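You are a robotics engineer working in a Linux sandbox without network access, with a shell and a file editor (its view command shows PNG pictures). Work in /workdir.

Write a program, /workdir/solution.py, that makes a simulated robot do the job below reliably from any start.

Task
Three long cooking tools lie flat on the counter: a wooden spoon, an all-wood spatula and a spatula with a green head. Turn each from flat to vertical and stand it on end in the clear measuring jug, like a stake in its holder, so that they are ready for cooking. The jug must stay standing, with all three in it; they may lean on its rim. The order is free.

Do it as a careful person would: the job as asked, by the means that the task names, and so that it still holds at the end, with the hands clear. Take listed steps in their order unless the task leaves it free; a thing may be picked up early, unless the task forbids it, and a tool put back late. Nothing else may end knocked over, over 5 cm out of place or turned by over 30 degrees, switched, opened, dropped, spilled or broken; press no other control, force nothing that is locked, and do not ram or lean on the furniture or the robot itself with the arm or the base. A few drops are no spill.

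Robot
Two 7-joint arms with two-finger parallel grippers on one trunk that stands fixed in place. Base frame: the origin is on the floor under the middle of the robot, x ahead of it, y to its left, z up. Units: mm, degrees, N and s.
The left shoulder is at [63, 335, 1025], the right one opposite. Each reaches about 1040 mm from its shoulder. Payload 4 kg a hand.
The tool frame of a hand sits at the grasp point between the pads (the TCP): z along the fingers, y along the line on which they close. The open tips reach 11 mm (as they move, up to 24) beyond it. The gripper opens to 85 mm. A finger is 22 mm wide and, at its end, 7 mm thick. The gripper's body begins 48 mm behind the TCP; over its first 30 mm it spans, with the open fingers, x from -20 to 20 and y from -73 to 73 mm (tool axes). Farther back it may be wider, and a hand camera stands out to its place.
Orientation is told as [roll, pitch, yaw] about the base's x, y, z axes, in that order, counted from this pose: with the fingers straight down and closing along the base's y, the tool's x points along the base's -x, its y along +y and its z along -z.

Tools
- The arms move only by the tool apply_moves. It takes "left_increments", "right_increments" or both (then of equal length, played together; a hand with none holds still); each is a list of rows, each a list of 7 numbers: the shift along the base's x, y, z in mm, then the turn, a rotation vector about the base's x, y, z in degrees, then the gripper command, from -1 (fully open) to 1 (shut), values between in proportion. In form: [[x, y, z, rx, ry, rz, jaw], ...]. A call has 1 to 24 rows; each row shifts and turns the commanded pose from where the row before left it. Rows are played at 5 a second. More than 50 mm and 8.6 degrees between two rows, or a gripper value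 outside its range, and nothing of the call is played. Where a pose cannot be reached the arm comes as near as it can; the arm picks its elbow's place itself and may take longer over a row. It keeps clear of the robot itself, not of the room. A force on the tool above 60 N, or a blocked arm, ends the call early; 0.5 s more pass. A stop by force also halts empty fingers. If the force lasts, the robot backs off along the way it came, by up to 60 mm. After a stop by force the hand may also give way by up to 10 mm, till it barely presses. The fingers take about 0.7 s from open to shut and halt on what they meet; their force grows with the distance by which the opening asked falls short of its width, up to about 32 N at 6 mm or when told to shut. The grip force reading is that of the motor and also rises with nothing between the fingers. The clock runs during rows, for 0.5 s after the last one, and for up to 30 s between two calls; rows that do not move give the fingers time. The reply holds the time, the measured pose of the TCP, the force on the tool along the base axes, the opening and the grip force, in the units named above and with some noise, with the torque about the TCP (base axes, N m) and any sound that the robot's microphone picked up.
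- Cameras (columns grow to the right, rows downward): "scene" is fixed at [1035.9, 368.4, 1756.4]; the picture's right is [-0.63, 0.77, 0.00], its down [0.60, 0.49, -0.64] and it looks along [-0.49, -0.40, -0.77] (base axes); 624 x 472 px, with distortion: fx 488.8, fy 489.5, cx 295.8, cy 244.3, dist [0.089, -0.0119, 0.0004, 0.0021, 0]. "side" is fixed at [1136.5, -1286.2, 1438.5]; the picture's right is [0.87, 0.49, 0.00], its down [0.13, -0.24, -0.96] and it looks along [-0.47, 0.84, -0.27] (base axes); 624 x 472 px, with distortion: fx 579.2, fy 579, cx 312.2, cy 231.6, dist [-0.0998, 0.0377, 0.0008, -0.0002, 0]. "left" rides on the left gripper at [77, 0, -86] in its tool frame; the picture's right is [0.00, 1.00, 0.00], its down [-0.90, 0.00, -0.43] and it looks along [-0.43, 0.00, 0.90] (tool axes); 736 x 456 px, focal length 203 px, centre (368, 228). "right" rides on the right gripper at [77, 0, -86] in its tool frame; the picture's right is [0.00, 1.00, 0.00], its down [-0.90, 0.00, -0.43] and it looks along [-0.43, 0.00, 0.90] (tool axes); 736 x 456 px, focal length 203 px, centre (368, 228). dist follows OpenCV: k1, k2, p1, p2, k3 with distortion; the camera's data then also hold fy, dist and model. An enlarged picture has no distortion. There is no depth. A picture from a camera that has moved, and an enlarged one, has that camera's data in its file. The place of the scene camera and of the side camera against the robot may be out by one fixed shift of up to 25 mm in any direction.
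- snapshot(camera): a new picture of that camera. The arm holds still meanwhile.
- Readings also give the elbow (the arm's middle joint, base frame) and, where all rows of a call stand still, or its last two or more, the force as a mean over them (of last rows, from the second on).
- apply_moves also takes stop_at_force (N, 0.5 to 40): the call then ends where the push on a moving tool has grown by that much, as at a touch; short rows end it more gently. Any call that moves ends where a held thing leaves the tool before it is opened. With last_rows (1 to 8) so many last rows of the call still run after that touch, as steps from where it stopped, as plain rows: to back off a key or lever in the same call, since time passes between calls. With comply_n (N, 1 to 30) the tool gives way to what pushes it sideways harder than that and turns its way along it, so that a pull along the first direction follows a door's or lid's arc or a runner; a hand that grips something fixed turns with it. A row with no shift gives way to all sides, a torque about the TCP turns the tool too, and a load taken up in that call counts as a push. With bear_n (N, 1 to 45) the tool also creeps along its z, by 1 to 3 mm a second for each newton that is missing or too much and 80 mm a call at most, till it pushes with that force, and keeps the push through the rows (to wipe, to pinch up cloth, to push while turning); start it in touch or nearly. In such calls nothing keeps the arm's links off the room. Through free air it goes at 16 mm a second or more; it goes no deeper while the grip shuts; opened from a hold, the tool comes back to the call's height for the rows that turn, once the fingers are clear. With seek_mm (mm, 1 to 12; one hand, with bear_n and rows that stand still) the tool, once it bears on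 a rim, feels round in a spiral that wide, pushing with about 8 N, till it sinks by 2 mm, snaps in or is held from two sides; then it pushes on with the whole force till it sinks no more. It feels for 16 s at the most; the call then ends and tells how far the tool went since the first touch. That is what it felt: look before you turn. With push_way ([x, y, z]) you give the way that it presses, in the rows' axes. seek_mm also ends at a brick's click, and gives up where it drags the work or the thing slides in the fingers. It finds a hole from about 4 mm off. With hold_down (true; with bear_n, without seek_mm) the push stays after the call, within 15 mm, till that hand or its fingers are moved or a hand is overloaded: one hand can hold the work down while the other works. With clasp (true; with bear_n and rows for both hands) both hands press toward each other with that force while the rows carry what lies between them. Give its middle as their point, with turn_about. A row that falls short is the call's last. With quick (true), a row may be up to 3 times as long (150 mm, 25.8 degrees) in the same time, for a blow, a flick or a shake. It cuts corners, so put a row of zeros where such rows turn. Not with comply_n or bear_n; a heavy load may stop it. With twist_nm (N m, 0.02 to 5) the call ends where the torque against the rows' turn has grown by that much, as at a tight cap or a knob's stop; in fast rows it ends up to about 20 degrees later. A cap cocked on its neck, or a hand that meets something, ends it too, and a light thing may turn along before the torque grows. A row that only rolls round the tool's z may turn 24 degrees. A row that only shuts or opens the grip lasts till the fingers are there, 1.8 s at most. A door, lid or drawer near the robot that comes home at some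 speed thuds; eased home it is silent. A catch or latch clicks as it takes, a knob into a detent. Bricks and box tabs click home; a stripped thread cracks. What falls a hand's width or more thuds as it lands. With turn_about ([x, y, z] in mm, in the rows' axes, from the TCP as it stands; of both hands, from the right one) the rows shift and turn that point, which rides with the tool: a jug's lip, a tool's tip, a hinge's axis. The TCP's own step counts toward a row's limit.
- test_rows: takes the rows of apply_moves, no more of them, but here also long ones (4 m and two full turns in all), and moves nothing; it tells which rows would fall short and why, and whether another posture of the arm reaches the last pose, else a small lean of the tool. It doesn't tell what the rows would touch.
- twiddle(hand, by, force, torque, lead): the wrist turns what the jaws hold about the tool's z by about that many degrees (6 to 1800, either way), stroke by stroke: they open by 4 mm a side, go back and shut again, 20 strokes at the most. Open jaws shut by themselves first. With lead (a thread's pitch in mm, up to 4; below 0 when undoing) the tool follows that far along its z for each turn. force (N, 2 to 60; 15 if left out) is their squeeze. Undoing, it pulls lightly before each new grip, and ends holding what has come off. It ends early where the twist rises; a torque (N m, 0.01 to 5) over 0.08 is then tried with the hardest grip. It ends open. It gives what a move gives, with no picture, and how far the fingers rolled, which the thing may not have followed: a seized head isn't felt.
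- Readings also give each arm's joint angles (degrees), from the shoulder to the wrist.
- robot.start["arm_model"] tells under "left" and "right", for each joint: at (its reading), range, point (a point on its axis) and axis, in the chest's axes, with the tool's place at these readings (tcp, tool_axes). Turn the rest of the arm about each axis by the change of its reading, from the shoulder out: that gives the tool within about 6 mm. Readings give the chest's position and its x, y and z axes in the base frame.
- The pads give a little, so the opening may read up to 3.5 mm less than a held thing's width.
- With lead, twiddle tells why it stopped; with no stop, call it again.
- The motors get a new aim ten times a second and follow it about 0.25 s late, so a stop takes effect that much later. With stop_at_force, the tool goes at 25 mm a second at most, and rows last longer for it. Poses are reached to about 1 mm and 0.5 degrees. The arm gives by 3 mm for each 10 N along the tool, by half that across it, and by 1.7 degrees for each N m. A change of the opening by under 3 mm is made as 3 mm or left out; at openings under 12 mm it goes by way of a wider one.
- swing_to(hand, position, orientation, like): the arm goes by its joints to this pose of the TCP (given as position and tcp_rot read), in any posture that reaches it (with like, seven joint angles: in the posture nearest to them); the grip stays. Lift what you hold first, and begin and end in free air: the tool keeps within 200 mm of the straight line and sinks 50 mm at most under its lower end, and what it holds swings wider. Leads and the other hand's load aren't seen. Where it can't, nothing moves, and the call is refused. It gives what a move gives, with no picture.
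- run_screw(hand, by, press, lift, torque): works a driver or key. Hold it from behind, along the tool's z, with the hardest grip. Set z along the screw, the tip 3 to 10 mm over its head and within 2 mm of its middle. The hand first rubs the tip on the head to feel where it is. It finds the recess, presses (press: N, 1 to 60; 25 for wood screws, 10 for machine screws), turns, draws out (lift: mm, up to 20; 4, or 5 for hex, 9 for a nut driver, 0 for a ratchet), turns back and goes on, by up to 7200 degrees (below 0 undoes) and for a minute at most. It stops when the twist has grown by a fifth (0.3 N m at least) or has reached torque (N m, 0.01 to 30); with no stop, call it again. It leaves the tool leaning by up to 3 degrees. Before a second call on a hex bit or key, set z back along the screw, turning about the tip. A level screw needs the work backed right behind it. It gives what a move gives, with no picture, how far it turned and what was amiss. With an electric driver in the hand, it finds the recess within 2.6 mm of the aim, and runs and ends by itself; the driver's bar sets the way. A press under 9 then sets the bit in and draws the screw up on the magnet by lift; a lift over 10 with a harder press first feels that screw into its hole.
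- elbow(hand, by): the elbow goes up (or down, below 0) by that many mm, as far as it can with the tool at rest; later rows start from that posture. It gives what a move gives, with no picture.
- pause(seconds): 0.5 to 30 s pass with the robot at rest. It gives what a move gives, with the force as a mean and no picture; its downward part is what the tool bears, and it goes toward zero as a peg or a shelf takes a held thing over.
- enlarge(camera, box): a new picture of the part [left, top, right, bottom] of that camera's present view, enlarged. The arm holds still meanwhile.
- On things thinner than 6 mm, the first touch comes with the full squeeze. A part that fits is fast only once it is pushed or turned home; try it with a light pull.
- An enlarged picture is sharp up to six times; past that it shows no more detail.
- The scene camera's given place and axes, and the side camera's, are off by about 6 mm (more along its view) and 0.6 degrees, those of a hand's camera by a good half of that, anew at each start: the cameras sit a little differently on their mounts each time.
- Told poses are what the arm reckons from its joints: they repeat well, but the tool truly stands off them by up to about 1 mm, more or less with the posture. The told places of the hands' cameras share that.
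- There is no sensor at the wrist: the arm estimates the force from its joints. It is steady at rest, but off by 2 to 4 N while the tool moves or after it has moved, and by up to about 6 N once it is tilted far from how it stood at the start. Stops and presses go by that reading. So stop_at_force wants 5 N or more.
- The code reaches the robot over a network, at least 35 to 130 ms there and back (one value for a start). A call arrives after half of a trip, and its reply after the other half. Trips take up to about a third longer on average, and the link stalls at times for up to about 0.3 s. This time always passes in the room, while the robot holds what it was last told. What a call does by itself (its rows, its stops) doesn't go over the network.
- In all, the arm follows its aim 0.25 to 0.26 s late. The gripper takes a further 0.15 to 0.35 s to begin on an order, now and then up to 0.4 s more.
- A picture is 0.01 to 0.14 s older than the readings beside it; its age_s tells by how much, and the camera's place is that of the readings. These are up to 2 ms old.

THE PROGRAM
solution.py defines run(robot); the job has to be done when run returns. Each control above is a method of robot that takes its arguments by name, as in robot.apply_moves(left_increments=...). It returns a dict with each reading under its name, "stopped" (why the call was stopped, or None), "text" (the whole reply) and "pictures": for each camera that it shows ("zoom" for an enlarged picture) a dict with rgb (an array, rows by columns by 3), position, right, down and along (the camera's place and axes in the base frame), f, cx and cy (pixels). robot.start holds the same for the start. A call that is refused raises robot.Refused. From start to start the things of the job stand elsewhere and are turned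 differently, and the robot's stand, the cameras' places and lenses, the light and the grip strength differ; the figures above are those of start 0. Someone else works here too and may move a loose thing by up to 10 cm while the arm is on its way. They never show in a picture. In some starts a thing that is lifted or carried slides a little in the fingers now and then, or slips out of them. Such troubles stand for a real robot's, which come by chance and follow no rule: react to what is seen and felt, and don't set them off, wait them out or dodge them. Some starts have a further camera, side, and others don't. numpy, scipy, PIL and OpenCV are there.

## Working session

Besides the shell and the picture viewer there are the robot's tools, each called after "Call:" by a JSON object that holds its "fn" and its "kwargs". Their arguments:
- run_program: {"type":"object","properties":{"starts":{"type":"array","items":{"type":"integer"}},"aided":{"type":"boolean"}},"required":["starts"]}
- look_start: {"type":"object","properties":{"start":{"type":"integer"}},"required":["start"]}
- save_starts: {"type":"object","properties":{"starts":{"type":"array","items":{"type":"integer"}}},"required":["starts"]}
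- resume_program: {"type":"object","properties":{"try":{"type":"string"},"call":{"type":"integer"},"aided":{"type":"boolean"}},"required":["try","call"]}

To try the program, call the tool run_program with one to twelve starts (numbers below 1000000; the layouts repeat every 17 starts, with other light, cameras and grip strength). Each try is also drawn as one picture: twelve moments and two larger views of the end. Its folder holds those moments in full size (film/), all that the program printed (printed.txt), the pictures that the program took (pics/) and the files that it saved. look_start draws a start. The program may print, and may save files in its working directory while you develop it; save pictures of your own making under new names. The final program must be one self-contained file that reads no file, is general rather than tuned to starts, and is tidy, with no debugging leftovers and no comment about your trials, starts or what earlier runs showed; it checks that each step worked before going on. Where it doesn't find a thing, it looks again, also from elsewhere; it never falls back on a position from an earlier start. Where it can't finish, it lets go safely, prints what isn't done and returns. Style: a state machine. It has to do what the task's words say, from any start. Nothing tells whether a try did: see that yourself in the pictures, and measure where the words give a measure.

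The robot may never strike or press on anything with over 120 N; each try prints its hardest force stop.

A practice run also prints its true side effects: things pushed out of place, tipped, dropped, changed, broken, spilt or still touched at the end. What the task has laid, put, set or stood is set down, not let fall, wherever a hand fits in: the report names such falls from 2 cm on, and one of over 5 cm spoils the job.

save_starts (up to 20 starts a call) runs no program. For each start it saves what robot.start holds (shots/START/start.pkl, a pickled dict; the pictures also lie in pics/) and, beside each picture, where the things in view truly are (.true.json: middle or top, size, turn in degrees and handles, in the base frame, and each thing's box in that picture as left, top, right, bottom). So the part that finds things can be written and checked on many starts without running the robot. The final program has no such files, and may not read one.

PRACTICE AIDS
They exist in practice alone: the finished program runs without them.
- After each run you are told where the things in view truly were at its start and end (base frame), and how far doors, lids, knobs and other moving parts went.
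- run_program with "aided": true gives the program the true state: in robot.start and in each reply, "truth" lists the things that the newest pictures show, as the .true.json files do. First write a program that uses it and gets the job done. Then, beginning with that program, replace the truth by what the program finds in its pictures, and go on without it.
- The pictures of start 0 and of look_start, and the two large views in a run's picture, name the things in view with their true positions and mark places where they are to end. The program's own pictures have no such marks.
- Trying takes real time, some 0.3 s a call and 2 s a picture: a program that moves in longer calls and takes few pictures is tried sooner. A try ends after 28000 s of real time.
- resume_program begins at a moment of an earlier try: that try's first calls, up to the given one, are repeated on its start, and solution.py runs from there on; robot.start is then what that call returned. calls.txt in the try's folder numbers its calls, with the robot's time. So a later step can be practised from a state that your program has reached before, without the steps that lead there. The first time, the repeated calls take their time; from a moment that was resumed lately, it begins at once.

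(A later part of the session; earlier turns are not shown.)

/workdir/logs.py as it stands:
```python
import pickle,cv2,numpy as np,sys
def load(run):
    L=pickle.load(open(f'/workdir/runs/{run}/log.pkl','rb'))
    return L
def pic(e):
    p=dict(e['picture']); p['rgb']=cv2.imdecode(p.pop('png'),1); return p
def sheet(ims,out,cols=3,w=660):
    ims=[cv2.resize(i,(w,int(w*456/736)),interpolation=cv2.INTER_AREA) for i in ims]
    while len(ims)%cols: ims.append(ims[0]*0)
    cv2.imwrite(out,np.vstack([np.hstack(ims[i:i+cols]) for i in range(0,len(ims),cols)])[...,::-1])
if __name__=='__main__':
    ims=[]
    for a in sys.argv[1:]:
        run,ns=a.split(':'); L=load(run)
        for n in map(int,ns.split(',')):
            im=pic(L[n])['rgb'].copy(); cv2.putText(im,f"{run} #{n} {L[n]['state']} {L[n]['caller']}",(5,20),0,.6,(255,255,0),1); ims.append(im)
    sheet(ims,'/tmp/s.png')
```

```bash
cd /workdir && cat src/e_body.py src/f_machine.py
```

```text
# ----------------------------------------------------------------------------------- the robot

class Body:
    """The robot and its latest readings. A move that is refused or cut short raises Setback."""

    def __init__(self, robot):
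        self.robot, self.readings = robot, dict(robot.start)
        self.arms = {side: Arm(robot.start, side) for side in SIDES}
        self.asked = dict.fromkeys(SIDES, JAW_OPEN)
        self.mounts = {side: np.linalg.inv(self.pose(side)) @ camera_pose(robot.start["pictures"][side])
                       for side in SIDES}

    def pose(self, side):
        axes = Rotation.from_euler("xyz", self.readings[side + "_tcp_rot"], degrees=True).as_matrix()
        return pose_of(axes @ FINGERS_DOWN, self.readings[side + "_position"])

    def posture(self, side):
        return np.array(self.readings[side + "_joint angles"])

    def opening(self, side):
        return self.readings[side + "_gripper_width"]

    def holds(self, side):
        return self.asked[side] == 0 and self.opening(side) > 4

    def spheres(self, side):
        return self.arms[side].body(self.posture(side)[None], self.opening(side))[0]

    def order(self, control, **arguments):
        try:
            reply = getattr(self.robot, control)(**arguments)
        except self.robot.Refused as refusal:
            raise Setback(f"{control} was refused: {refusal}") from refusal
        self.readings.update(reply)
        return reply

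    def play(self, side, steps, feel=None):
        """Play rows; tell whether they ended at a touch, which is allowed only with feel (N)."""
        held, jaw = self.holds(side), 1 - 2 * self.asked[side] / JAW_OPEN
        rows = [[*map(float, step), jaw] for step in steps]
        for first in range(0, len(rows), 24):
            stopped = self.order("apply_moves", **{side + "_increments": rows[first:first + 24]},
                                 **({"stop_at_force": feel} if feel else {}))["stopped"]
            if held and not self.holds(side):
                raise Setback("the tool slipped out of the fingers")
            if stopped and not (feel and "as much as was asked" in stopped):
                raise Setback(stopped)
            if stopped:
                return True
        return False

    def slide(self, side, goal, stride=25.0, feel=None):
        """Move the hand in a straight line, by stride a row; tell whether it stopped at a touch."""
        now = self.pose(side)
        change = np.append(place(goal) - place(now), turn_between(now, goal))
        count = int(max(length(change[:3]) / stride, length(change[3:]) / 5)) + 1
        touched = self.play(side, [change / count] * count, feel)
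        if not touched and length(place(goal) - place(self.pose(side))) > 6:
            raise Setback("the hand fell short of its goal")
        return touched

    def move_by(self, side, shift, stride=25.0, feel=None):
        return self.slide(side, shifted(self.pose(side), shift), stride, feel)

    def set_jaws(self, side, opening):
        if opening != self.asked[side]:
            self.asked[side] = opening
            self.order("apply_moves", **{side + "_increments": [[0, 0, 0, 0, 0, 0, 1 - 2 * opening / JAW_OPEN]]})

    def swing(self, side, posture, halvings=3):
        """Swing the arm by its joints to a posture; in halves, where the robot will not do it in one."""
        held, pose = self.holds(side), self.arms[side].forward(posture[None])[0][0]
        angles = Rotation.from_matrix(pose[:3, :3] @ FINGERS_DOWN).as_euler("xyz", degrees=True)
        try:
            stopped = self.order("swing_to", hand=side, position=place(pose).tolist(),
                                 orientation=angles.tolist(), like=posture.tolist())["stopped"]
        except Setback:
            if not halvings:
                raise
            self.swing(side, (self.posture(side) + posture) / 2, halvings - 1)
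            return self.swing(side, posture, halvings - 1)
        if held and not self.holds(side):
            raise Setback("the tool slipped out of the fingers")
        if stopped or length(place(pose) - place(self.pose(side))) > 10:
            raise Setback(stopped or "the arm fell short of its goal")

    def follow(self, side, postures):
        """Go through postures in legs short enough for the arm to keep to their line."""
        for end in postures:
            legs = int(np.abs((end - self.posture(side)) * (1, 1, 1, 1, 1, 1.6, 0.8)).max() / 50) + 1
            for posture in np.linspace(self.posture(side), end, legs + 1)[1:]:
                self.swing(side, posture)

    def look(self, camera, at=None):
        """A view through a camera; that of a hand may be enlarged to hold the given points."""
        if at is None:
            picture = self.order("snapshot", camera=camera)["pictures"][camera]
        else:
            whole = self.robot.start["pictures"][camera]
            pixels, size = project(whole, self.pose(camera) @ self.mounts[camera], at), whole["rgb"].shape[1::-1]
            low = np.clip(pixels.min(axis=0) - 8, 0, np.subtract(size, 80))
            box = np.append(low, np.clip(pixels.max(axis=0) + 8, low + 80, size))
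            picture = self.order("enlarge", camera=camera, box=box.astype(int).tolist())["pictures"]["zoom"]
        return View(picture, np.vstack([self.spheres(side) for side in SIDES]))


# ----------------------------------------------------------------------------- the state machine

LOOKOUTS = (                # for each hand: the place of its lens, its azimuth and its pitch
    {"left": ((500, 170, 1370), -5, 65), "right": ((500, -150, 1370), 5, 65)},
    {"left": ((560, 360, 1350), -45, 60), "right": ((560, -330, 1350), 45, 60)},
    {"left": ((400, 120, 1290), 0, 50), "right": ((400, -200, 1290), 0, 50)},
)
MOST_SETBACKS, MOST_TRIES = 8, 12
TOUCH, BUMP = 6.0, 10.0     # N


class Machine:
    """Each state is a method that does one step, checks it and returns the next state."""

    def __init__(self, robot):
        self.body, self.room = Body(robot), Room()
        self.job = self.origin = None
        self.setbacks = self.tries = 0

    def run(self):
        state = self.survey
        while state:
            try:
                state = state()
            except Setback as setback:
                print(f"Setback in {state.__name__}: {setback}")
                self.setbacks += 1
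                state = self.recover if self.setbacks <= MOST_SETBACKS else self.report

    # The states.

    def survey(self):
        """Find the jug and the tools, from other places too if one is missing."""
        body, room = self.body, self.room
        for lookout in LOOKOUTS:
            self.go_to_lookout(lookout)
            views = [body.look(side, WORKTOP) for side in SIDES] + [body.look("scene")]
            jug = find_jug(views)
            if jug:
                room.jug = jug
                room.poses, room.stood = find_tools(views, jug, room.poses)
                if len(room.poses) == len(TOOLS):
                    break
        if not room.jug or not room.poses:
            raise Setback("the jug or the tools were not found")
        if room.front is None:
            room.mark_out()
        return self.choose

    def choose(self):
        """Decide on the next tool, the hand and the hold for it, and its place in the jug."""
        room, arms = self.room, self.body.arms
        waiting = [tool for tool in TOOLS if tool in room.poses and tool not in room.stood]
        if not waiting:
            return self.withdraw
        self.tries += 1
        if self.tries > MOST_TRIES:
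            return self.report
        self.job = next_job(room, arms, waiting)
        return self.approach

    def approach(self):
        """Post the other hand where it can watch, and bring the open hand over the tool."""
        body, room, job = self.body, self.room, self.job
        arm, watcher = body.arms[job.side], OTHER[job.side]
        self.origin = room.poses[job.tool]
        hover = self.posture_over(self.origin, HOVER)
        goal = shifted(job.goal, room.jug.centre if job.into_jug else 0)
        over = self.posture_over(goal, RISE if job.into_jug else HOVER, hover)
        self.stage = stage_for(room, arm, job, over) if job.into_jug else over
        low = arm.settle(over[None], (goal @ np.linalg.inv(job.grip))[None])[0][0]
        busy = arm.body(np.array([hover, (hover + self.stage) / 2, self.stage, over, low]), PICK_OPENING, job.load)
        staged = arm.forward(self.stage[None])[0][0] @ job.grip
        targets = carry_points(np.array([staged, goal, shifted(goal, UP * RISE)]), 0.7 * job.tool.ends).reshape(-1, 3)
        screens = busy[2:4, FINGER_SPHERES:-len(job.load)].reshape(-1, 4)
        self.travel(watcher, post_for(room, body.arms[watcher], body.posture(watcher), targets,
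                                      azimuth_of(goal[:3, 2]), np.vstack([*busy, body.spheres(job.side)]), screens))
        body.set_jaws(job.side, 2 * job.tool.section(job.tool.holds[0])[0] + 21)
        self.travel(job.side, hover)
        return self.grasp

    def grasp(self):
        """Sink the fingers round the handle till they feel the worktop, look once more, and shut."""
        body, job = self.body, self.job
        if self.see_lying() > 25:
            return self.choose
        self.carry_way = self.way(job.side, self.stage, job.load)
        hold = self.origin @ np.linalg.inv(job.grip)
        aside = hold[:3, 1] * np.sign(hold[1, 1])
        for offset in (0, 7, -7):
            if self.feel_worktop(shifted(hold, offset * aside)) < 4:
                break
        if self.see_lying() > 6:
            body.move_by(job.side, UP * HOVER)
            return self.grasp
        job.grip = squared(np.linalg.inv(body.pose(job.side)) @ self.origin)
        body.set_jaws(job.side, 0)
        if not 7 < body.opening(job.side) < 22:
            width = body.opening(job.side)
            body.set_jaws(job.side, PICK_OPENING)
            raise Setback(f"the fingers shut to {width:.0f} mm, which is no handle")
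        return self.carry

    def carry(self):
        """Lift the tool and take it to the jug, turning it head down on the way."""
        self.body.move_by(self.job.side, UP * HOVER, stride=15)
        self.body.follow(self.job.side, self.carry_way)
        if not self.job.into_jug:
            self.origin = self.job.goal
            return self.lay_down
        return self.aim

    def aim(self):
        """See how the tool hangs in the fingers and where the jug is, and bring the one over the other."""
        body, room, job = self.body, self.room, self.job
        self.see_hanging()
        self.see_jug()
        slots = slots_for(job.tool)
        costs = slot_costs(room, body.arms[job.side], job.tool, job.grip) + length(turn_between(slots, job.goal)) / 10
        if np.isinf(costs.min()):
            raise Setback("no way into the jug with this hold")
        job.goal = slots[costs.argmin()]
        self.travel(job.side, self.posture_over(shifted(job.goal, room.jug.centre), RISE, body.posture(job.side)),
                    job.load)
        return self.insert

    def insert(self):
        """Lower the tool into the jug, looking on the way, till it stands on the floor."""
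        body, room, job = self.body, self.room, self.job
        for height in (RISE - 70, 25):
            self.see_hanging()
            if self.see_jug() > 20:
                body.slide(job.side, self.hand_at(RISE, place(body.pose(job.side))))
                return self.aim
            body.slide(job.side, self.hand_at(self.foot_height()), stride=8)
            if body.slide(job.side, self.hand_at(height), feel=BUMP):
                raise Setback("the tool met something on its way down")
        if not body.slide(job.side, self.hand_at(-20), stride=2, feel=TOUCH):
            raise Setback("the tool did not meet the floor of the jug")
        return self.release

    def release(self):
        """Let go, draw back, and see that the tool stands in the jug."""
        body, room, job = self.body, self.room, self.job
        room.poses[job.tool] = body.pose(job.side) @ job.grip
        room.stood.append(job.tool)
        body.set_jaws(job.side, PICK_OPENING)
        body.move_by(job.side, np.maximum(-75 * body.pose(job.side)[:3, 2], (-75, -75, 0)), stride=15)
        self.see_jug()
        views = [body.look(side, room.jug.box(310)) for side in SIDES]
        for tool in room.stood:
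            pose = find_standing(tool, views, room.jug, room.poses[tool])
            if pose is None:
                raise Setback(f"the {tool.name} is not seen standing")
            room.poses[tool] = pose
        return self.choose

    def lay_down(self):
        """Set the held tool flat on the worktop and let go."""
        body, job = self.body, self.job
        hold = self.origin @ np.linalg.inv(job.grip)
        self.travel(job.side, self.posture_over(self.origin, HOVER, body.posture(job.side)), job.load)
        body.slide(job.side, shifted(hold, UP * 15), stride=15)
        body.slide(job.side, shifted(hold, UP * -4), stride=2, feel=TOUCH)
        body.set_jaws(job.side, PICK_OPENING)
        body.move_by(job.side, UP * HOVER)
        return self.survey

    def recover(self):
        """Get the hands out of whatever they are in, and lay down a tool that is still held."""
        body, job = self.body, self.job
        if job is None:
            return self.survey
        self.room.failed.append(job)
        if body.holds(job.side):
            body.move_by(job.side, UP * np.clip(RISE - self.foot_height(), 0, RISE))
            return self.lay_down
        body.set_jaws(job.side, PICK_OPENING)
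        body.move_by(job.side, UP * np.clip(COUNTER + HOVER + 20 - place(body.pose(job.side))[2], 0, HOVER))
        return self.survey

    def withdraw(self):
        """Take the hands away and look the result over."""
        self.survey()
        return self.choose if set(self.room.poses) - set(self.room.stood) else self.report

    def report(self):
        missing = [tool.name for tool in TOOLS if tool not in self.room.stood]
        print("Not standing in the jug: " + ", ".join(missing) if missing else "All three tools stand in the jug.")

    # Moving.

    def way(self, side, goal, load=None):
        body, room = self.body, self.room
        others = np.vstack([body.spheres(OTHER[side]), room.tool_spheres(room.stood)])
        return route(room, body.arms[side], body.posture(side), goal, body.opening(side), others, load)

    def travel(self, side, goal, load=None):
        self.body.follow(side, self.way(side, goal, load))

    def feel_worktop(self, hold):
        """Sink the open fingers till they touch and ease off; tell how far over the hold they then are."""
        body, side = self.body, self.job.side
        body.slide(side, shifted(hold, UP * 40))
        if (body.slide(side, shifted(hold, UP * 20), feel=BUMP)
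                or body.slide(side, shifted(hold, UP * -9), stride=2, feel=TOUCH)):
            body.move_by(side, UP * 2)
        else:
            body.slide(side, hold)
        return place(body.pose(side))[2] - place(hold)[2]

    def go_to_lookout(self, lookout):
        body, room = self.body, self.room
        for side in sorted(SIDES, key=lambda s: place(body.pose(s))[1] * np.sign(body.arms[s].shoulder[1])):
            lens, azimuth, pitch = lookout[side]
            hand = looking(np.array([lens], float), np.array([azimuth]), np.array([pitch]))
            body.set_jaws(side, JAW_OPEN if side != getattr(self.job, "side", None) else body.asked[side])
            (posture,), (cost,) = reach(room, body.arms[side], hand, 0, room.tool_spheres(room.stood))
            if np.isfinite(cost):
                self.travel(side, posture)

    def posture_over(self, pose, rise, near=None):
        """The posture in which the job's hand would hold its tool this far over a pose."""
        room, job = self.room, self.job
        (posture,), (cost,) = reach(room, self.body.arms[job.side], (pose @ np.linalg.inv(job.grip))[None], rise,
                                    room.tool_spheres(room.stood), near)
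        if np.isinf(cost):
            raise Setback("the hand cannot get there")
        return posture

    def hand_at(self, height, over=None):
        """The hand's pose that holds the tool this high over its slot, or over another place."""
        hand = shifted(self.job.goal, self.room.jug.centre + UP * height) @ np.linalg.inv(self.job.grip)
        if over is not None:
            hand[:2, 3] = over[:2]
        return hand

    def foot_height(self):
        return place(self.body.pose(self.job.side) @ self.job.grip)[2] - JUG_FLOOR

    # Looking.

    def see_lying(self):
        """Look at the job's tool from the working hand; tell how far its handle is from where it was."""
        job, before = self.job, self.origin
        near = carry_points(before, grid((-30, job.tool.size + 40), (-60, 60), (0,)))
        pose = find_lying(job.tool, [self.body.look(job.side, near)], before)
        if pose is None:
            raise Setback(f"the {job.tool.name} is not where it was")
        self.origin = self.room.poses[job.tool] = pose
        handle = np.array([(job.tool.neck, 0, 0), (job.tool.holds[0], 0, 0)])
        return length(carry_points(pose, handle) - carry_points(before, handle)).max()

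    def see_hanging(self):
        body, job = self.body, self.job
        hand = body.pose(job.side)
        near = carry_points(hand @ job.grip, grid((-30, job.tool.size + 20), (-40, 40), (-70, 70)))
        grip = find_held(job.tool, body.look(OTHER[job.side], near), hand, job.grip)
        if grip is None:
            raise Setback(f"the {job.tool.name} is not seen in the hand")
        job.grip = grip

    def see_jug(self):
        """Look at the jug from the watching hand; tell how far it is from where it was."""
        room = self.room
        jug = find_jug([self.body.look(OTHER[self.job.side], room.jug.box(160))], room.jug)
        if jug is None:
            raise Setback("the jug is not where it was")
        shift = jug.centre - room.jug.centre
        room.jug = jug
        room.poses.update({tool: shifted(room.poses[tool], shift) for tool in room.stood})
        return length(shift)


def run(robot):
    warnings.filterwarnings("ignore", "Gimbal lock")
    Machine(robot).run()
```

```bash
cd /workdir && cat x_log.py x_truth.py mock.py; cat vlib.py; cat tf.py; ls runs; ls runs/009* | head -30
```

```text
# ---- dev: logging
import pickle, time
np.set_printoptions(precision=0, suppress=True, linewidth=170)
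NAMES={'green spatula':'silicone spatula','wooden spatula':'wooden spatula','wooden spoon':'wooden spoon'}
TRUTH={}; LOG=[]; STATE=['']; TRACE=open('trace.txt','w')
def note(*a): print(*a,file=TRACE,flush=True)
def absorb(r):
    for t in r.get('truth') or []: TRUTH[t['name']+('_top' if 'top' in t else '')]=t
_order=Body.order
def order(self,control,**kw):
    r=_order(self,control,**kw); absorb(r)
    if control in('snapshot','enlarge'):
        p=dict(list(r['pictures'].values())[0]); rgb=p.pop('rgb'); p['png']=cv2.imencode('.png',rgb)[1]
        m=MACHINE[0]
        LOG.append(dict(state=STATE[0],camera=kw['camera'],picture=p,truth=dict(TRUTH),fresh=[t['name'] for t in r.get('truth') or []],
            hands={s:self.pose(s) for s in SIDES},postures={s:self.posture(s) for s in SIDES},openings={s:self.opening(s) for s in SIDES},
            job=m.job and dict(tool=m.job.tool.name,side=m.job.side,grip=m.job.grip.copy(),goal=m.job.goal.copy()),
            poses={t.name:q.copy() for t,q in m.room.poses.items()},stood=[t.name for t in m.room.stood],jug=m.room.jug and (m.room.jug.centre.copy(),m.room.jug.handle),caller=__import__('sys')._getframe(2).f_code.co_name))
        note('      pic',len(LOG)-1,kw)
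    else:
        s=kw.get('hand') or [k for k in SIDES if k+'_increments' in kw][0]
        note('     ',control,s,r['time_s'],place(self.pose(s)),self.posture(s),'off',np.abs(self.posture(s)-kw['like']).max().round() if 'like' in kw else len(kw[s+'_increments']),'F',r[s+'_force'],'w',r[s+'_gripper_width'],r['stopped'] or '',r.get('heard') or '')
    return r
Body.order=order
MACHINE=[]
def traced(name):
    f=getattr(Machine,name)
    def g(self):
        STATE[0]=name; note(name.upper(),self.body.readings['time_s'])
        try: r=f(self)
        except Setback as e: note('  SETBACK',e); raise
        if name=='choose' and self.job and r==self.approach:
            j=self.job; a=np.degrees(np.arctan2(-j.grip[2,0],j.grip[0,0]))
            t=f"{j.tool.name} {j.side} a={a:.0f} g={np.linalg.inv(j.grip)[0,3]:.0f} facing={azimuth_of(j.goal[:3,2]):.0f} lean={azimuth_of(j.goal[:3,0]):.0f} cost={j.cost:.1f} {'' if j.into_jug else 'TURN'}"
            note('  ',t); print(t)
        return r
    g.__name__=name; setattr(Machine,name,g)
for _n in 'survey choose approach grasp carry aim insert release lay_down recover withdraw report'.split(): traced(_n)
def run(robot):
    warnings.filterwarnings("ignore", "Gimbal lock")
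    absorb(robot.start); m=Machine(robot); MACHINE.append(m)
    try: m.run()
    finally:
        pickle.dump(LOG,open('log.pkl','wb')); print('t',m.body.readings['time_s'])


# ---- dev: truth instead of vision
WORKTOP=grid((430,1000),(-330,380),(COUNTER,))
class View:
    def __init__(self,p,s): pass
def true_axis(tool):
    t=TRUTH[NAMES[tool.name]]; c=np.array(t['centre']); h=np.array(t['handles'][0])
    if t['foot_top_z'][1]-t['foot_top_z'][0]<25:
        u=-heading(t['yaw']); c[2]=max(921,h[2]-1)
    else: u=unit(h-c)
    return c-u*tool.size/2,u
def find_jug(views,near=None):
    j=TRUTH.get('measuring jug_top'); return j and Jug(np.array(j['top']),j['yaw'])
def find_lying(tool,views,near):
    tip,u=true_axis(tool); return lying(tip,azimuth_of(u))
def find_standing(tool,views,jug,near):
    tip,u=true_axis(tool)
    if u[2]<0.6: return None
    z=near[:3,2] if near is not None else np.array([1.,0,0]); z=unit(z-u*(z@u)); return pose_of(axes_from(u,z),tip)
def find_tools(views,jug,poses):
    out={}; stood=[]
    for tool in TOOLS:
        if NAMES[tool.name] not in TRUTH: continue
        tip,u=true_axis(tool)
        if tip[2]<850: continue
        if abs(u[2])>0.6: out[tool]=find_standing(tool,views,jug,poses.get(tool)); stood.append(tool)
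        else: out[tool]=find_lying(tool,views,None)
    return out,stood
def find_held(tool,view,hand,grip):
    t=TRUTH[NAMES[tool.name]]; c=carry_points(np.linalg.inv(hand),np.array([t['centre']]))[0]
    h=carry_points(np.linalg.inv(hand),np.array(t['handles']))[0]
    pivot=np.array([0,0,19.]); u=unit((pivot-c)*(1,0,1)); a=np.degrees(np.arctan2(-u[2],u[0]))
    g=pose_of(turn([0,a,0]),c*(1,0,1)-u*tool.size/2)
    note('   held',tool.name,'a',round(a,1),'was',np.degrees(np.arctan2(-grip[2,0],grip[0,0])).round(1),'tip',place(g),'was',place(grip),'c',c,'h',h)
    return g
"""kinematic mock of the robot for logic/planning checks"""
import sys,os,pickle,time,warnings,io,contextlib
os.environ['OMP_NUM_THREADS']='1'; os.environ['OPENBLAS_NUM_THREADS']='1'
import glob
os.makedirs('/tmp/mock%d'%os.getpid(),exist_ok=True)
src=''.join(open(f).read() for f in sorted(glob.glob('/workdir/src/*.py')))+open('/workdir/x_truth.py').read()+open('/workdir/x_log.py').read()
sys.path.insert(0,'/workdir'); os.chdir('/workdir')
from summ import truth as truth_of
STARTS={s:(pickle.load(open(f'shots/{s}/start.pkl','rb')),truth_of(s)) for s in range(17)}
os.chdir('/tmp/mock%d'%os.getpid())
exec(compile(src,'solution','exec'))
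class Mock:
    class Refused(Exception): pass
    def __init__(s,n,seed=None):
        st,d=STARTS[n]; s.arms={k:Arm(st,k) for k in SIDES}; s.q={k:np.array(st[k+'_joint angles']) for k in SIDES}
        s.w={k:85. for k in SIDES}; s.t=0; s.held=None; s.poses={}
        for tool in TOOLS:
            t=d[NAMES[tool.name]]; c=np.array(t['centre']); c[2]=921
            s.poses[tool]=lying(c+heading(t['yaw'])*tool.size/2,t['yaw']+180)
        j=d['measuring jug_top']; s.jug=np.array(j['top']); s.yaw=j['yaw']; s.start=dict(st); s.start['truth']=s.truth()
        s.rng=np.random.default_rng(seed); s.trouble=seed is not None; s.maxz=0
    def hand(s,k): return s.arms[k].forward(s.q[k][None])[0][0]
    def truth(s):
        if s.held: s.poses[s.held[0]]=s.hand(s.held[1])@s.held[2]
        o=[dict(name='measuring jug',top=list(s.jug),yaw=s.yaw)]
        for tool,p in s.poses.items():
            a,c,h,e=carry_points(p,np.outer((0,tool.size/2,tool.size/2+55,tool.size),(1,0,0)))
            o.append(dict(name=NAMES[tool.name],centre=list(c),handles=[list(h)],yaw=azimuth_of(-p[:3,0]),foot_top_z=[min(a[2],e[2]),max(a[2],e[2])]))
        return o
    def reply(s,stopped=None):
        r=dict(stopped=stopped,time_s=round(s.t,1),truth=s.truth())
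        for k in SIDES:
            p=s.hand(k); r[k+'_position']=place(p); r[k+'_tcp_rot']=Rotation.from_matrix(p[:3,:3]@FINGERS_DOWN).as_euler('xyz',degrees=True)
            r[k+'_joint angles']=s.q[k]; r[k+'_gripper_width']=s.w[k]; r[k+'_force']=[0,0,0]
        return r
    def free(s,tool,pose):
        R=Room(); R.jug=Jug(s.jug,s.yaw); R.poses=s.poses; R.back=s.back
        sp=spheres_at(pose,tool.spheres)
        return R.gaps(sp,R.tool_spheres(set(TOOLS)-{tool})).min()>3 and sp[:,1].min()>s.stove+10 and sp[:,0].mean()>s.front+50
    def disturb(s,tool,far=100,ang=30):
        for _ in range(300):
            p=s.poses[tool]; c=place(p)+p[:3,0]*tool.size/2+heading(s.rng.uniform(0,360))*s.rng.uniform(far*.4,far); c[2]=921
            az=azimuth_of(p[:3,0])+s.rng.uniform(-ang,ang); q=lying(c-heading(az)*tool.size/2,az)
            if s.free(tool,q): s.poses[tool]=q; return True
    def swing_to(s,hand,position,orientation,like):
        s.t+=.8+np.abs(like-s.q[hand]).max()/20; s.q[hand]=np.array(like); m=MACHINE[-1]
        s.back,s.front,s.stove=m.room.back,m.room.front,m.room.stove
        if s.trouble and STATE[0]=='approach' and hand==m.job.side and s.rng.random()<.1: s.disturb(m.job.tool); note('  DISTURBED')
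        if s.trouble and s.held and s.rng.random()<.06:
            s.truth(); tool=s.held[0]
            if s.disturb(tool,150,180): s.held=None; s.w[hand]=0; return s.reply('the held thing left the tool')
        return s.reply()
    def apply_moves(s,stop_at_force=None,**kw):
        (name,rows),=kw.items(); k=name.split('_')[0]; p=s.hand(k); s.t+=.6
        for r in rows:
            p=pose_of(turn(r[3:6])@p[:3,:3],place(p)+r[:3]); s.t+=max(.2,length(np.array(r[:3]))/25 if stop_at_force else 0)
            s.q[k]=s.arms[k].settle(s.q[k][None],p[None])[0][0]; w=(1-r[6])/2*85
            if w==0 and s.w[k]>30:
                s.w[k]=0
                for tool,q in s.poses.items():
                    g=np.linalg.inv(p)@q; x=np.linalg.inv(g)[:3,3]
                    if abs(x[1])<15 and 60<x[0]<tool.size and abs(x[2])<30: g[1,3]=0; s.held=(tool,k,g); s.w[k]=12.5
            elif w>0:
                if s.held and s.held[1]==k: s.truth(); s.held=None
                s.w[k]=w
            low=carry_points(p,np.array([(11,0,24),(-11,0,24.)]))[:,2].min()
            if stop_at_force and r[2]<0 and (low<913 or (s.held and s.held[1]==k and place(p@s.held[2])[2]<917)): return s.reply('the force on the tool changed by as much as was asked')
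        return s.reply()
    def snapshot(s,camera): return dict(stopped=None,truth=s.truth(),pictures={camera:dict(rgb=np.zeros((2,2,3),np.uint8))})
    def enlarge(s,camera,box): return s.snapshot('zoom')
if __name__=='__main__':
    for a in sys.argv[1:]:
        n,*seed=map(int,a.split(':')); t0=time.time(); MACHINE.clear(); TRUTH.clear(); LOG.clear(); print('==',a); note('=========',a)
        run(Mock(n,*seed)); print('cpu',round(time.time()-t0))
    print(os.getcwd())
import glob,os
os.environ['OMP_NUM_THREADS']='1'; os.environ['OPENBLAS_NUM_THREADS']='1'
from logs import *
cv2.setNumThreads(1)
exec(compile(''.join(open(f).read() for f in sorted(glob.glob('/workdir/src/*.py'))),'solution','exec'))
np.set_printoptions(precision=1,suppress=True,linewidth=170)
NAMES={'green spatula':'silicone spatula','wooden spatula':'wooden spatula','wooden spoon':'wooden spoon'}
BYNAME={t.name:t for t in TOOLS}
RUNS=[os.path.basename(os.path.dirname(f)) for f in sorted(glob.glob('/workdir/runs/00[79]*/log.pkl'))]
def true_jug(e):
    j=e['truth']['measuring jug_top']; return np.array(j['top']),j['yaw']
def draw(im,v,pts,col=(255,0,255),k=1):
    for u in project(v.picture,v.pose,pts.reshape(-1,3)):
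        if np.abs(u).max()<1e4: cv2.circle(im,tuple(((u+.5)*k*16-8).astype(int)),16,col,-1,cv2.LINE_AA,4)
import logs
OFFS={}
def hand_of(st,side):
    return pose_of(Rotation.from_euler("xyz", st[side + "_tcp_rot"], degrees=True).as_matrix() @ FINGERS_DOWN, st[side + "_position"])
def load(run):
    L=logs.load(run)
    if 'offsets' not in L[0]:
        st=pickle.load(open(f"/workdir/shots/{run.split('start')[1]}/start.pkl",'rb')); o={s:lens_offset(st['pictures'][s],hand_of(st,s)) for s in SIDES}
        for e in L: e['offsets']=o
    return L
def view(e):
    return View(pic(e),e['offsets'][e['camera']],np.vstack([spheres_at(e['hands'][s],hand_spheres(e['openings'][s])) for s in SIDES]))
def true_lying(e,tool):
    t=e['truth'][NAMES[tool.name]]
    if t['foot_top_z'][1]>950: return None
    c=np.array(t['centre']); c[2]=921
    return lying(c+heading(t['yaw'])*tool.size/2,t['yaw']+180)
def lerr(tool,pose,true):
    p=carry_points(np.linalg.inv(true)@pose,np.array([(tool.size/2,0,0)]))[0]
    return [p[0]-tool.size/2,p[1],wrap(azimuth_of(pose[:3,0])-azimuth_of(true[:3,0]))]
def outline(tool,pose):
    s=np.linspace(0,tool.size,30); w,_=tool.section(s)
    return carry_points(pose,np.vstack([np.column_stack([s,k*w,0*s]) for k in(1,-1)]))
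def serr(e,tool,pose):
    t=e['truth'][NAMES[tool.name]]; P=carry_points(np.linalg.inv(pose),np.array([t['centre'],t['handles'][0]]))
    return length(P[:,1:])
def is_standing(e,tool):
    t=e['truth'][NAMES[tool.name]]; return t['foot_top_z'][1]>1100 and t['foot_top_z'][0]<940
from vlib import *
import time
t0=time.time(); k=0; J=[]
for run in RUNS[int(sys.argv[1])::2]:
    L=load(run); seen=set()
    for n,e in enumerate(L):
        if e['caller']!='survey' or e['camera']!='left': continue
        key=str([e['truth'][k]['centre'][0]//8 for k in NAMES.values()])
        if key in seen: continue
        seen.add(key); k+=1
        V=[view(e),view(L[n+1])]; c,y=true_jug(e); stood={BYNAME[s]:e['poses'][s] for s in e['stood']}
        for v in V:
            for t,p in stood.items(): v.blot(spheres_at(p,t.spheres)+(0,0,0,2),v.haze)
        jug=find_jug(V,WORKTOP,e['jug'] and Jug(*e['jug']))
        if not jug: print(run,n,'NO JUG'); continue
        J.append((*(jug.centre-c)[:2],wrap(jug.handle-y)))
        if np.abs(J[-1]).max()>8: print(run,n,'jug',np.array(J[-1]))
        flat,up=find_tools(V,jug,stood if len(sys.argv)<3 else {})
        for t in TOOLS:
            if t in flat:
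                T=true_lying(e,t); er=lerr(t,flat[t],T) if T is not None else [99]
                if np.abs(er).max()>12: print(run,n,t.name,'lying',np.array(er))
            elif t in up:
                if serr(e,t,up[t]).max()>12: print(run,n,t.name,'standing',serr(e,t,up[t]))
            else: print(run,n,t.name,'MISSING',e['truth'][NAMES[t.name]]['centre'])
print(k,(time.time()-t0)/k,np.mean(J,0),np.std(J,0))
002_start0
003_start10
004_start15
004_start6
004_start7
004_start9
005_start10
005_start12
005_start6
005_start7
006_start0
007_start0
007_start1
007_start12
007_start15
007_start2
007_start6
007_start7
007_start9
008_start1
008_start12
008_start15
008_start2
008_start7
008_start9
009_start18
009_start19
009_start20
009_start21
009_start22
009_start25
009_start26
009_start28
009_start30
009_start31
009_start32
009_start33
runs/009_start18:
calls.txt
film
film.png
log.pkl
pics
printed.txt
solution.py
trace.txt

runs/009_start19:
calls.txt
film
film.png
log.pkl
pics
printed.txt
solution.py
trace.txt

runs/009_start20:
calls.txt
film
film.png
log.pkl
pics
printed.txt
solution.py
trace.txt
```

```bash
cd /workdir && cat logs.py summ.py; d=$(ls -d runs/009*/* | head -1); ls $d | head; cat $d/trace.txt | head -80
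```

```text
import pickle,cv2,numpy as np,sys
def load(run):
    L=pickle.load(open(f'/workdir/runs/{run}/log.pkl','rb'))
    return L
def pic(e):
    p=dict(e['picture']); p['rgb']=cv2.imdecode(p.pop('png'),1); return p
def sheet(ims,out,cols=3,w=660):
    ims=[cv2.resize(i,(w,int(w*456/736)),interpolation=cv2.INTER_AREA) for i in ims]
    while len(ims)%cols: ims.append(ims[0]*0)
    cv2.imwrite(out,np.vstack([np.hstack(ims[i:i+cols]) for i in range(0,len(ims),cols)])[...,::-1])
if __name__=='__main__':
    ims=[]
    for a in sys.argv[1:]:
        run,ns=a.split(':'); L=load(run)
        for n in map(int,ns.split(',')):
            im=pic(L[n])['rgb'].copy(); cv2.putText(im,f"{run} #{n} {L[n]['state']} {L[n]['caller']}",(5,20),0,.6,(255,255,0),1); ims.append(im)
    sheet(ims,'/tmp/s.png')
import pickle,json,glob,sys,numpy as np
from PIL import Image
def truth(s):
    d={}
    for f in sorted(glob.glob(f'shots/{s}/pics/*.true.json')):
        for t in json.load(open(f))['things']:
            k=t['name']+('_top' if 'top' in t else '')
            d.setdefault(k,t)
    return d
if __name__=='__main__':
  for s in map(int,sys.argv[1:]):
    st=pickle.load(open(f'shots/{s}/start.pkl','rb'))
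    d=truth(s)
    print('==',s,st['left_position'],st['right_position'],st['chest position'],list(st['pictures']),st['pictures']['scene']['position'],st['pictures']['scene']['f'])
    for k,t in d.items():
        if 'knob' in k and k!='oven knob': continue
        print('   ',k,t.get('centre',t.get('top')),t.get('size'),t.get('yaw'),t.get('foot_top_z'),t.get('handles'))
runs/009_start18/calls.txtcat: runs/009_start18/calls.txt/trace.txt: Not a directory
```

```bash
cd /workdir && cat runs/009_start19/trace.txt | cut -c1-190 | head -130; grep -h SETBACK runs/00[789]*/trace.txt | cut -c1-150 | sort | uniq -c
```

```text
SURVEY 0.0
      swing_to left 3.6 [ 391.  147. 1189.] [25.  4. -7. 77.  4. 91. 90.] off 0.0 F [-1.4, 0.3, -1.9] w 85.2  
      swing_to left 7.2 [ 430.  159. 1222.] [26.  3. -4. 74.  6. 88. 34.] off 1.0 F [-0.7, 0.1, -0.1] w 85.2  
      swing_to left 10.8 [ 467.  173. 1260.] [ 26.   2.  -2.  70.  10.  84. -22.] off 2.0 F [0.7, 0.1, -0.1] w 85.2  
      swing_to right 14.0 [ 417. -431. 1184.] [-15.   4.  -1.  77.   2.  93. -94.] off 2.0 F [-0.3, 0.9, -0.6] w 85.2  
      swing_to right 16.3 [ 463. -340. 1220.] [ -7.   4. -10.  72.   6.  91. -65.] off 9.0 F [-0.1, 0.8, -1.2] w 85.2  
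      swing_to right 19.1 [ 467. -153. 1260.] [ 28.   3.  -3.  69.  11.  85. -25.] off 3.0 F [0.8, 1.8, 0.6] w 85.2  
      pic 0 {'camera': 'left', 'box': [247, 0, 602, 272]}
      pic 1 {'camera': 'right', 'box': [120, 0, 474, 271]}
      pic 2 {'camera': 'scene'}
CHOOSE 19.1
   wooden spatula right a=-20 g=235 facing=30 lean=30 cost=4.7 
APPROACH 19.1
      swing_to left 24.9 [ 505.  108. 1230.] [ 14.  -0.   6.  90. -34.  59.  34.] off 7.0 F [-0.4, -1.4, -1.5] w 85.2  
      swing_to left 28.5 [ 607.  260. 1248.] [-11.  -2.  -0. 108. -78.  34.  90.] off 1.0 F [-1.0, -0.7, -0.9] w 85.2  
      apply_moves right 30.1 [ 467. -152. 1260.] [ 28.   3.  -3.  69.  11.  85. -25.] off 1 F [1.4, 1.4, 0.5] w 33.2  
      swing_to right 33.1 [ 776. -123. 1032.] [ 20.  53.   1.  28.   7.  80. -23.] off 1.0 F [1.9, 0.9, -0.6] w 33.2  
GRASP 33.1
      pic 3 {'camera': 'right', 'box': [300, 142, 432, 456]}
      apply_moves right 35.1 [ 777. -122.  982.] [ 20.  52.   1.  39.   7.  70. -24.] off 3 F [1.0, 1.0, -0.2] w 33.2  
      apply_moves right 36.5 [ 777. -122.  961.] [ 20.  53.   1.  42.   8.  67. -25.] off 1 F [0.4, 2.6, -0.1] w 33.2  
      apply_moves right 40.1 [ 777. -121.  940.] [ 20.  53.   1.  46.   8.  63. -25.] off 14 F [0.0, 1.9, 1.0] w 33.2 stopped in row 14 (right hand): the force on the tool changed by as much
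      apply_moves right 40.9 [ 777. -122.  941.] [ 19.  53.   1.  45.   7.  64. -25.] off 1 F [-0.1, 1.6, -0.7] w 33.2  
      pic 4 {'camera': 'right', 'box': [258, 99, 477, 456]}
      apply_moves right 42.4 [ 777. -123.  942.] [ 19.  53.   1.  45.   7.  64. -25.] off 1 F [-0.3, 1.8, -0.3] w 12.4  
CARRY 42.4
      apply_moves right 44.4 [ 777. -122. 1031.] [ 19.  53.   1.  28.   7.  80. -23.] off 7 F [0.8, 2.0, -0.3] w 12.4  
      swing_to right 46.7 [ 790. -101. 1112.] [ 24.  37.   8.  55.   2.  49. -20.] off 1.0 F [1.2, 1.2, -0.9] w 12.4  
      swing_to right 48.5 [ 793.  -46. 1137.] [ 27.  34.   7.  65.   3.  31. -20.] off 1.0 F [0.5, 0.7, 0.1] w 12.4  
      swing_to right 50.2 [ 776.    6. 1172.] [ 31.  30.   7.  75.   5.  12. -20.] off 2.0 F [1.0, 1.1, -0.1] w 12.4  
      swing_to right 52.1 [ 788.    9. 1243.] [ 26.  28.   3.  81.   8. -11. -15.] off 1.0 F [1.1, 2.4, -0.1] w 12.4  
      swing_to right 54.1 [ 761.   11. 1320.] [ 24.  26.   2.  88.  13. -34. -13.] off 2.0 F [2.1, 2.1, 0.4] w 12.4  
AIM 54.1
      pic 5 {'camera': 'left', 'box': [410, 0, 631, 263]}
   held wooden spatula a -17.1 was -19.8 tip [-231.    0.  -52.] was [-228.   -0.  -61.] c [-89.   1.  -8.] h [-31.   0.  12.]
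      pic 6 {'camera': 'left', 'box': [312, 183, 423, 307]}
      swing_to right 56.8 [ 823.   18. 1276.] [ 27.  33.   4.  74.  -2. -15.  -3.] off 1.0 F [0.5, 0.4, 0.0] w 12.4  
      swing_to right 58.5 [ 854.   76. 1372.] [33. 40. 10. 52. -8. -9. -2.] off 4.0 F [0.4, 2.0, -1.0] w 12.4  
      swing_to right 60.0 [ 864.  186. 1319.] [ 37.  52.  10.  37. -15.  -5.   7.] off 4.0 F [1.1, 2.1, 0.5] w 12.4  
INSERT 60.0
      pic 7 {'camera': 'left', 'box': [221, 0, 407, 255]}
   held wooden spatula a -17.4 was -17.1 tip [-230.    0.  -53.] was [-231.    0.  -52.] c [-89.   2.  -9.] h [-31.   1.  12.]
      pic 8 {'camera': 'left', 'box': [312, 183, 424, 307]}
      apply_moves right 61.0 [ 864.  185. 1321.] [ 37.  52.  10.  37. -15.  -5.   7.] off 1 F [1.4, 2.3, 1.3] w 12.4  
      apply_moves right 64.6 [ 864.  185. 1249.] [ 35.  54.   4.  48. -10. -18.   7.] off 3 F [2.0, 2.0, 1.4] w 12.4  
      pic 9 {'camera': 'left', 'box': [247, 27, 403, 276]}
   held wooden spatula a -17.1 was -17.4 tip [-230.    0.  -52.] was [-230.    0.  -53.] c [-88.   1.  -8.] h [-30.   0.  12.]
      pic 10 {'camera': 'left', 'box': [312, 183, 423, 307]}
      apply_moves right 65.6 [ 864.  186. 1250.] [ 36.  54.   6.  47. -12. -17.   8.] off 1 F [0.4, 0.4, -0.3] w 12.4  
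      apply_moves right 69.0 [ 863.  185. 1177.] [ 34.  57.   1.  54.  -8. -27.   7.] off 3 F [1.3, 1.3, 0.4] w 12.4  
      apply_moves right 73.3 [ 863.  185. 1152.] [ 34.  59.   0.  55.  -7. -31.   6.] off 22 F [2.3, 2.7, 1.7] w 12.4 stopped in row 19 (right hand): the force on the tool changed by as much
RELEASE 73.3
      apply_moves right 74.7 [ 863.  185. 1152.] [ 34.  58.   1.  55.  -7. -30.   6.] off 1 F [2.3, 2.6, 0.8] w 40.0  
      apply_moves right 76.3 [ 799.  148. 1153.] [ 34.  49.  -0.  77.  -6. -42.   6.] off 5 F [1.7, 1.8, 0.8] w 40.0  
      pic 11 {'camera': 'left', 'box': [312, 183, 424, 307]}
      pic 12 {'camera': 'left', 'box': [292, 112, 443, 307]}
      pic 13 {'camera': 'right', 'box': [48, 52, 639, 456]}
CHOOSE 76.3
   green spatula left a=-0 g=232 facing=0 lean=180 cost=1.5 
APPROACH 76.3
      swing_to right 80.7 [ 787.   22. 1185.] [ 16.  43.  -2.  89.  27. -57.  -7.] off 1.0 F [2.1, 2.0, 0.2] w 40.0  
      swing_to right 83.2 [ 690.  -70. 1155.] [ -1.  37.  -2. 101.  61. -71. -22.] off 1.0 F [0.9, 2.2, 0.4] w 40.0  
      swing_to right 85.6 [ 519. -147. 1106.] [-16.  30.   1. 114.  94. -87. -36.] off 1.0 F [2.7, 2.2, 1.7] w 40.0  
      apply_moves left 87.2 [ 607.  259. 1248.] [-11.  -2.  -0. 108. -78.  34.  90.] off 1 F [-0.7, -0.2, -1.5] w 39.3  
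      swing_to left 89.3 [ 639.  105. 1214.] [  1.  17.  -1.  79. -52.  57.  86.] off 1.0 F [0.8, 0.5, -1.3] w 39.3  
      swing_to left 91.5 [ 637.   40. 1113.] [ 15.  36.   0.  50. -26.  80.  82.] off 0.0 F [-0.1, -1.9, 0.4] w 39.3  
      swing_to left 93.5 [ 639.   31. 1029.] [ 27.  56.   2.  21.  -2. 104.  77.] off 2.0 F [0.4, -1.1, 0.2] w 39.3  
GRASP 93.5
      pic 14 {'camera': 'left', 'box': [291, 127, 445, 377]}
      apply_moves left 95.5 [639.  31. 980.] [28. 53.  2. 34. -1. 92. 77.] off 2 F [-0.9, -0.3, 1.3] w 39.3  
      apply_moves left 96.9 [639.  31. 959.] [27. 53.  1. 38. -1. 89. 78.] off 1 F [0.1, 0.1, 1.0] w 39.3  
      apply_moves left 100.7 [640.  30. 938.] [28. 53.  1. 42. -1. 85. 77.] off 15 F [-0.8, -0.3, 0.6] w 39.3 stopped in row 15 (left hand): the force on the tool changed by as much as was a
      apply_moves left 101.5 [640.  30. 940.] [28. 53.  1. 42. -1. 85. 77.] off 1 F [-1.2, -1.1, -0.6] w 39.3  
      pic 15 {'camera': 'left', 'box': [236, 131, 505, 455]}
      apply_moves left 103.0 [640.  30. 940.] [28. 53.  1. 42. -1. 85. 77.] off 1 F [-1.4, -1.1, -0.6] w 16.3  
CARRY 103.0
      apply_moves left 105.0 [ 639.   30. 1030.] [ 28.  55.   1.  21.  -1. 103.  77.] off 7 F [0.1, -1.1, -1.9] w 17.2  
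      swing_to left 107.0 [ 676.  -79. 1076.] [32. 48.  0. 31. -4. 79. 58.] off 3.0 F [0.1, -0.6, -0.5] w 17.2  
      swing_to left 109.0 [ 691. -171. 1159.] [ 38.  42.   4.  40. -11.  55.  40.] off 2.0 F [0.2, 0.2, -1.7] w 16.8  
      swing_to left 110.8 [ 708. -168. 1160.] [ 46.  38.  18.  55. -20.  36.  38.] off 2.0 F [-1.1, -0.1, -0.3] w 16.3  
      swing_to left 112.5 [ 739. -100. 1191.] [ 55.  34.  35.  71. -30.  17.  36.] off 4.0 F [-1.3, -0.5, -1.8] w 17.2  
      swing_to left 114.5 [ 749. -104. 1242.] [ 51.  31.  23.  78. -34.  -7.  35.] off 4.0 F [-0.7, 0.1, -2.2] w 16.8  
      swing_to left 116.6 [ 741.  -61. 1284.] [ 47.  29.  12.  84. -44. -32.  42.] off 1.0 F [-0.6, 0.2, -0.4] w 16.8  
      swing_to left 118.6 [ 708.   12. 1309.] [ 43.  27.   1.  91. -52. -56.  45.] off 1.0 F [-0.6, -0.8, -0.9] w 16.3  
AIM 118.6
      pic 16 {'camera': 'right', 'box': [435, 0, 726, 239]}
   held green spatula a -0.5 was 0.1 tip [-233.    0.   17.] was [-232.    0.   19.] c [-100.    0.   18.] h [-51.   0.  18.]
      pic 17 {'camera': 'right', 'box': [405, 150, 522, 258]}
      swing_to left 120.7 [ 711.  -28. 1246.] [ 40.  29.  -3.  94. -48. -50.  40.] off 1.0 F [-0.9, 0.3, -1.3] w 16.8  
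      swing_to left 122.0 [ 695.   41. 1362.] [ 33.  20.  -6.  97. -38. -52.  31.] off 1.0 F [-0.5, -0.1, -2.2] w 16.8  
      swing_to left 123.9 [ 733.  160. 1310.] [ 24.  20.  -1. 103. -32. -50.  27.] off 1.0 F [-1.5, -1.6, -0.6] w 16.8  
INSERT 123.9
      pic 18 {'camera': 'right', 'box': [399, 0, 543, 200]}
   held green spatula a -0.3 was -0.5 tip [-233.    0.   18.] was [-233.    0.   17.] c [-100.    0.   18.] h [-51.   0.  18.]
      pic 19 {'camera': 'right', 'box': [405, 150, 522, 258]}
      apply_moves left 125.7 [ 734.  160. 1311.] [ 24.  20.  -0. 103. -32. -50.  28.] off 1 F [-1.4, -1.2, -0.4] w 16.8  
      apply_moves left 129.1 [ 733.  160. 1240.] [ 24.  26.  -1. 109. -29. -60.  20.] off 3 F [0.0, -1.2, -1.0] w 16.8  
      pic 20 {'camera': 'right', 'box': [394, 5, 522, 230]}
   held green spatula a -0.4 was -0.3 tip [-233.    0.   18.] was [-233.    0.   18.] c [-100.    0.   18.] h [-51.   0.  17.]
      pic 21 {'camera': 'right', 'box': [405, 150, 522, 258]}
      apply_moves left 130.1 [ 734.  160. 1240.] [ 24.  26.  -1. 109. -27. -61.  20.] off 1 F [-1.1, -0.2, 0.3] w 16.8  
      apply_moves left 133.5 [ 733.  160. 1168.] [ 24.  34.  -1. 113. -25. -72.  14.] off 3 F [-1.0, -0.7, -1.8] w 17.7  
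      apply_moves left 137.3 [ 733.  160. 1143.] [ 24.  38.  -1. 114. -25. -76.  12.] off 22 F [0.1, -1.7, 1.4] w 18.4 stopped in row 16 (left hand): the force on the tool changed by as much
RELEASE 137.3
      apply_moves left 138.5 [ 734.  160. 1143.] [ 24.  38.  -1. 114. -25. -75.  13.] off 1 F [-0.8, -1.1, 0.6] w 39.6  
      apply_moves left 140.1 [ 661.  160. 1143.] [ 28.  33.  -2. 126. -29. -83.  12.] off 5 F [-0.3, 0.4, -1.4] w 39.6  
      pic 22 {'camera': 'right', 'box': [405, 149, 522, 258]}
      pic 23 {'camera': 'left', 'box': [281, 131, 455, 442]}
      pic 24 {'camera': 'right', 'box': [405, 68, 556, 258]}
CHOOSE 140.1
   wooden spoon right a=10 g=254 facing=44 lean=-90 cost=3.3 
APPROACH 140.1
      swing_to left 144.9 [ 619.  181. 1433.] [ 11.  22.  -2. 113.   6. -94. -14.] off 0.0 F [1.1, -0.6, -2.3] w 39.6  
      swing_to left 148.1 [ 739.  268. 1288.] [-17.  38.  -1.  90.  54. -86. -52.] off 1.0 F [-0.2, 0.0, -0.5] w 39.6  
      swing_to left 151.1 [ 704.  574. 1186.] [-47.  51.  -0.  54.  95. -91. -75.] off 0.0 F [0.7, -1.4, -1.6] w 39.6  
      apply_moves right 152.1 [ 519. -146. 1106.] [-16.  30.   1. 114.  94. -87. -36.] off 1 F [1.5, 1.8, 1.5] w 32.8  
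      swing_to right 154.5 [ 656. -168. 1082.] [-14.  31.  -4. 107.  82. -61.  -4.] off 1.0 F [2.2, 1.6, 1.4] w 32.8  
      swing_to right 156.9 [ 755. -215. 1082.] [-11.  30.  -8. 100.  68. -35.  28.] off 1.0 F [-0.4, 0.3, 0.4] w 32.8  
      swing_to right 159.2 [ 800. -263. 1078.] [ -8.  31. -13.  93.  58.  -8.  57.] off 2.0 F [0.0, 1.3, 1.7] w 32.8  
      swing_to right 161.6 [ 786. -282. 1057.] [ -6.  31. -18.  86.  44.  19.  90.] off 1.0 F [1.2, 0.2, 1.1] w 32.8  
      swing_to right 164.0 [ 717. -258. 1032.] [ -3.  31. -23.  79.  31.  45. 122.] off 1.0 F [1.6, 1.1, -1.4] w 32.8  
      swing_to right 166.3 [ 606. -200. 1030.] [ -1.  31. -27.  72.  18.  71. 153.] off 1.0 F [0.3, 1.6, -0.1] w 32.8  
GRASP 166.3
      pic 25 {'camera': 'right', 'box': [277, 83, 456, 347]}
      apply_moves right 168.6 [ 606. -200.  982.] [ -1.  33. -27.  78.  20.  64. 152.] off 2 F [0.5, 0.7, 0.7] w 32.8  
      apply_moves right 170.0 [ 606. -199.  961.] [ -1.  34. -26.  80.  21.  60. 151.] off 1 F [-0.1, 1.1, 1.8] w 32.8  
      apply_moves right 173.7 [ 606. -200.  939.] [ -0.  35. -26.  82.  22.  58. 150.] off 15 F [0.4, -0.3, 1.2] w 32.8 stopped in row 15 (right hand): the force on the tool changed by as mu
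      apply_moves right 174.7 [ 605. -200.  941.] [ -0.  35. -26.  82.  22.  58. 150.] off 1 F [1.2, 0.3, -0.7] w 32.8  
      pic 26 {'camera': 'right', 'box': [202, 91, 530, 412]}
      apply_moves right 176.2 [ 605. -199.  942.] [ -0.  35. -26.  82.  22.  58. 149.] off 1 F [1.0, 0.2, -0.8] w 12.4  
      1   SETBACK no free way for the arm
      1   SETBACK no way into the jug with this hold
     42   SETBACK swing_to was refused: it found no way there; nothing moved
      4   SETBACK the fingers shut to 0 mm, which is no handle
      9   SETBACK the hand cannot get there
      2   SETBACK the hand fell short of its goal
     12   SETBACK the tool slipped out of the fingers
```

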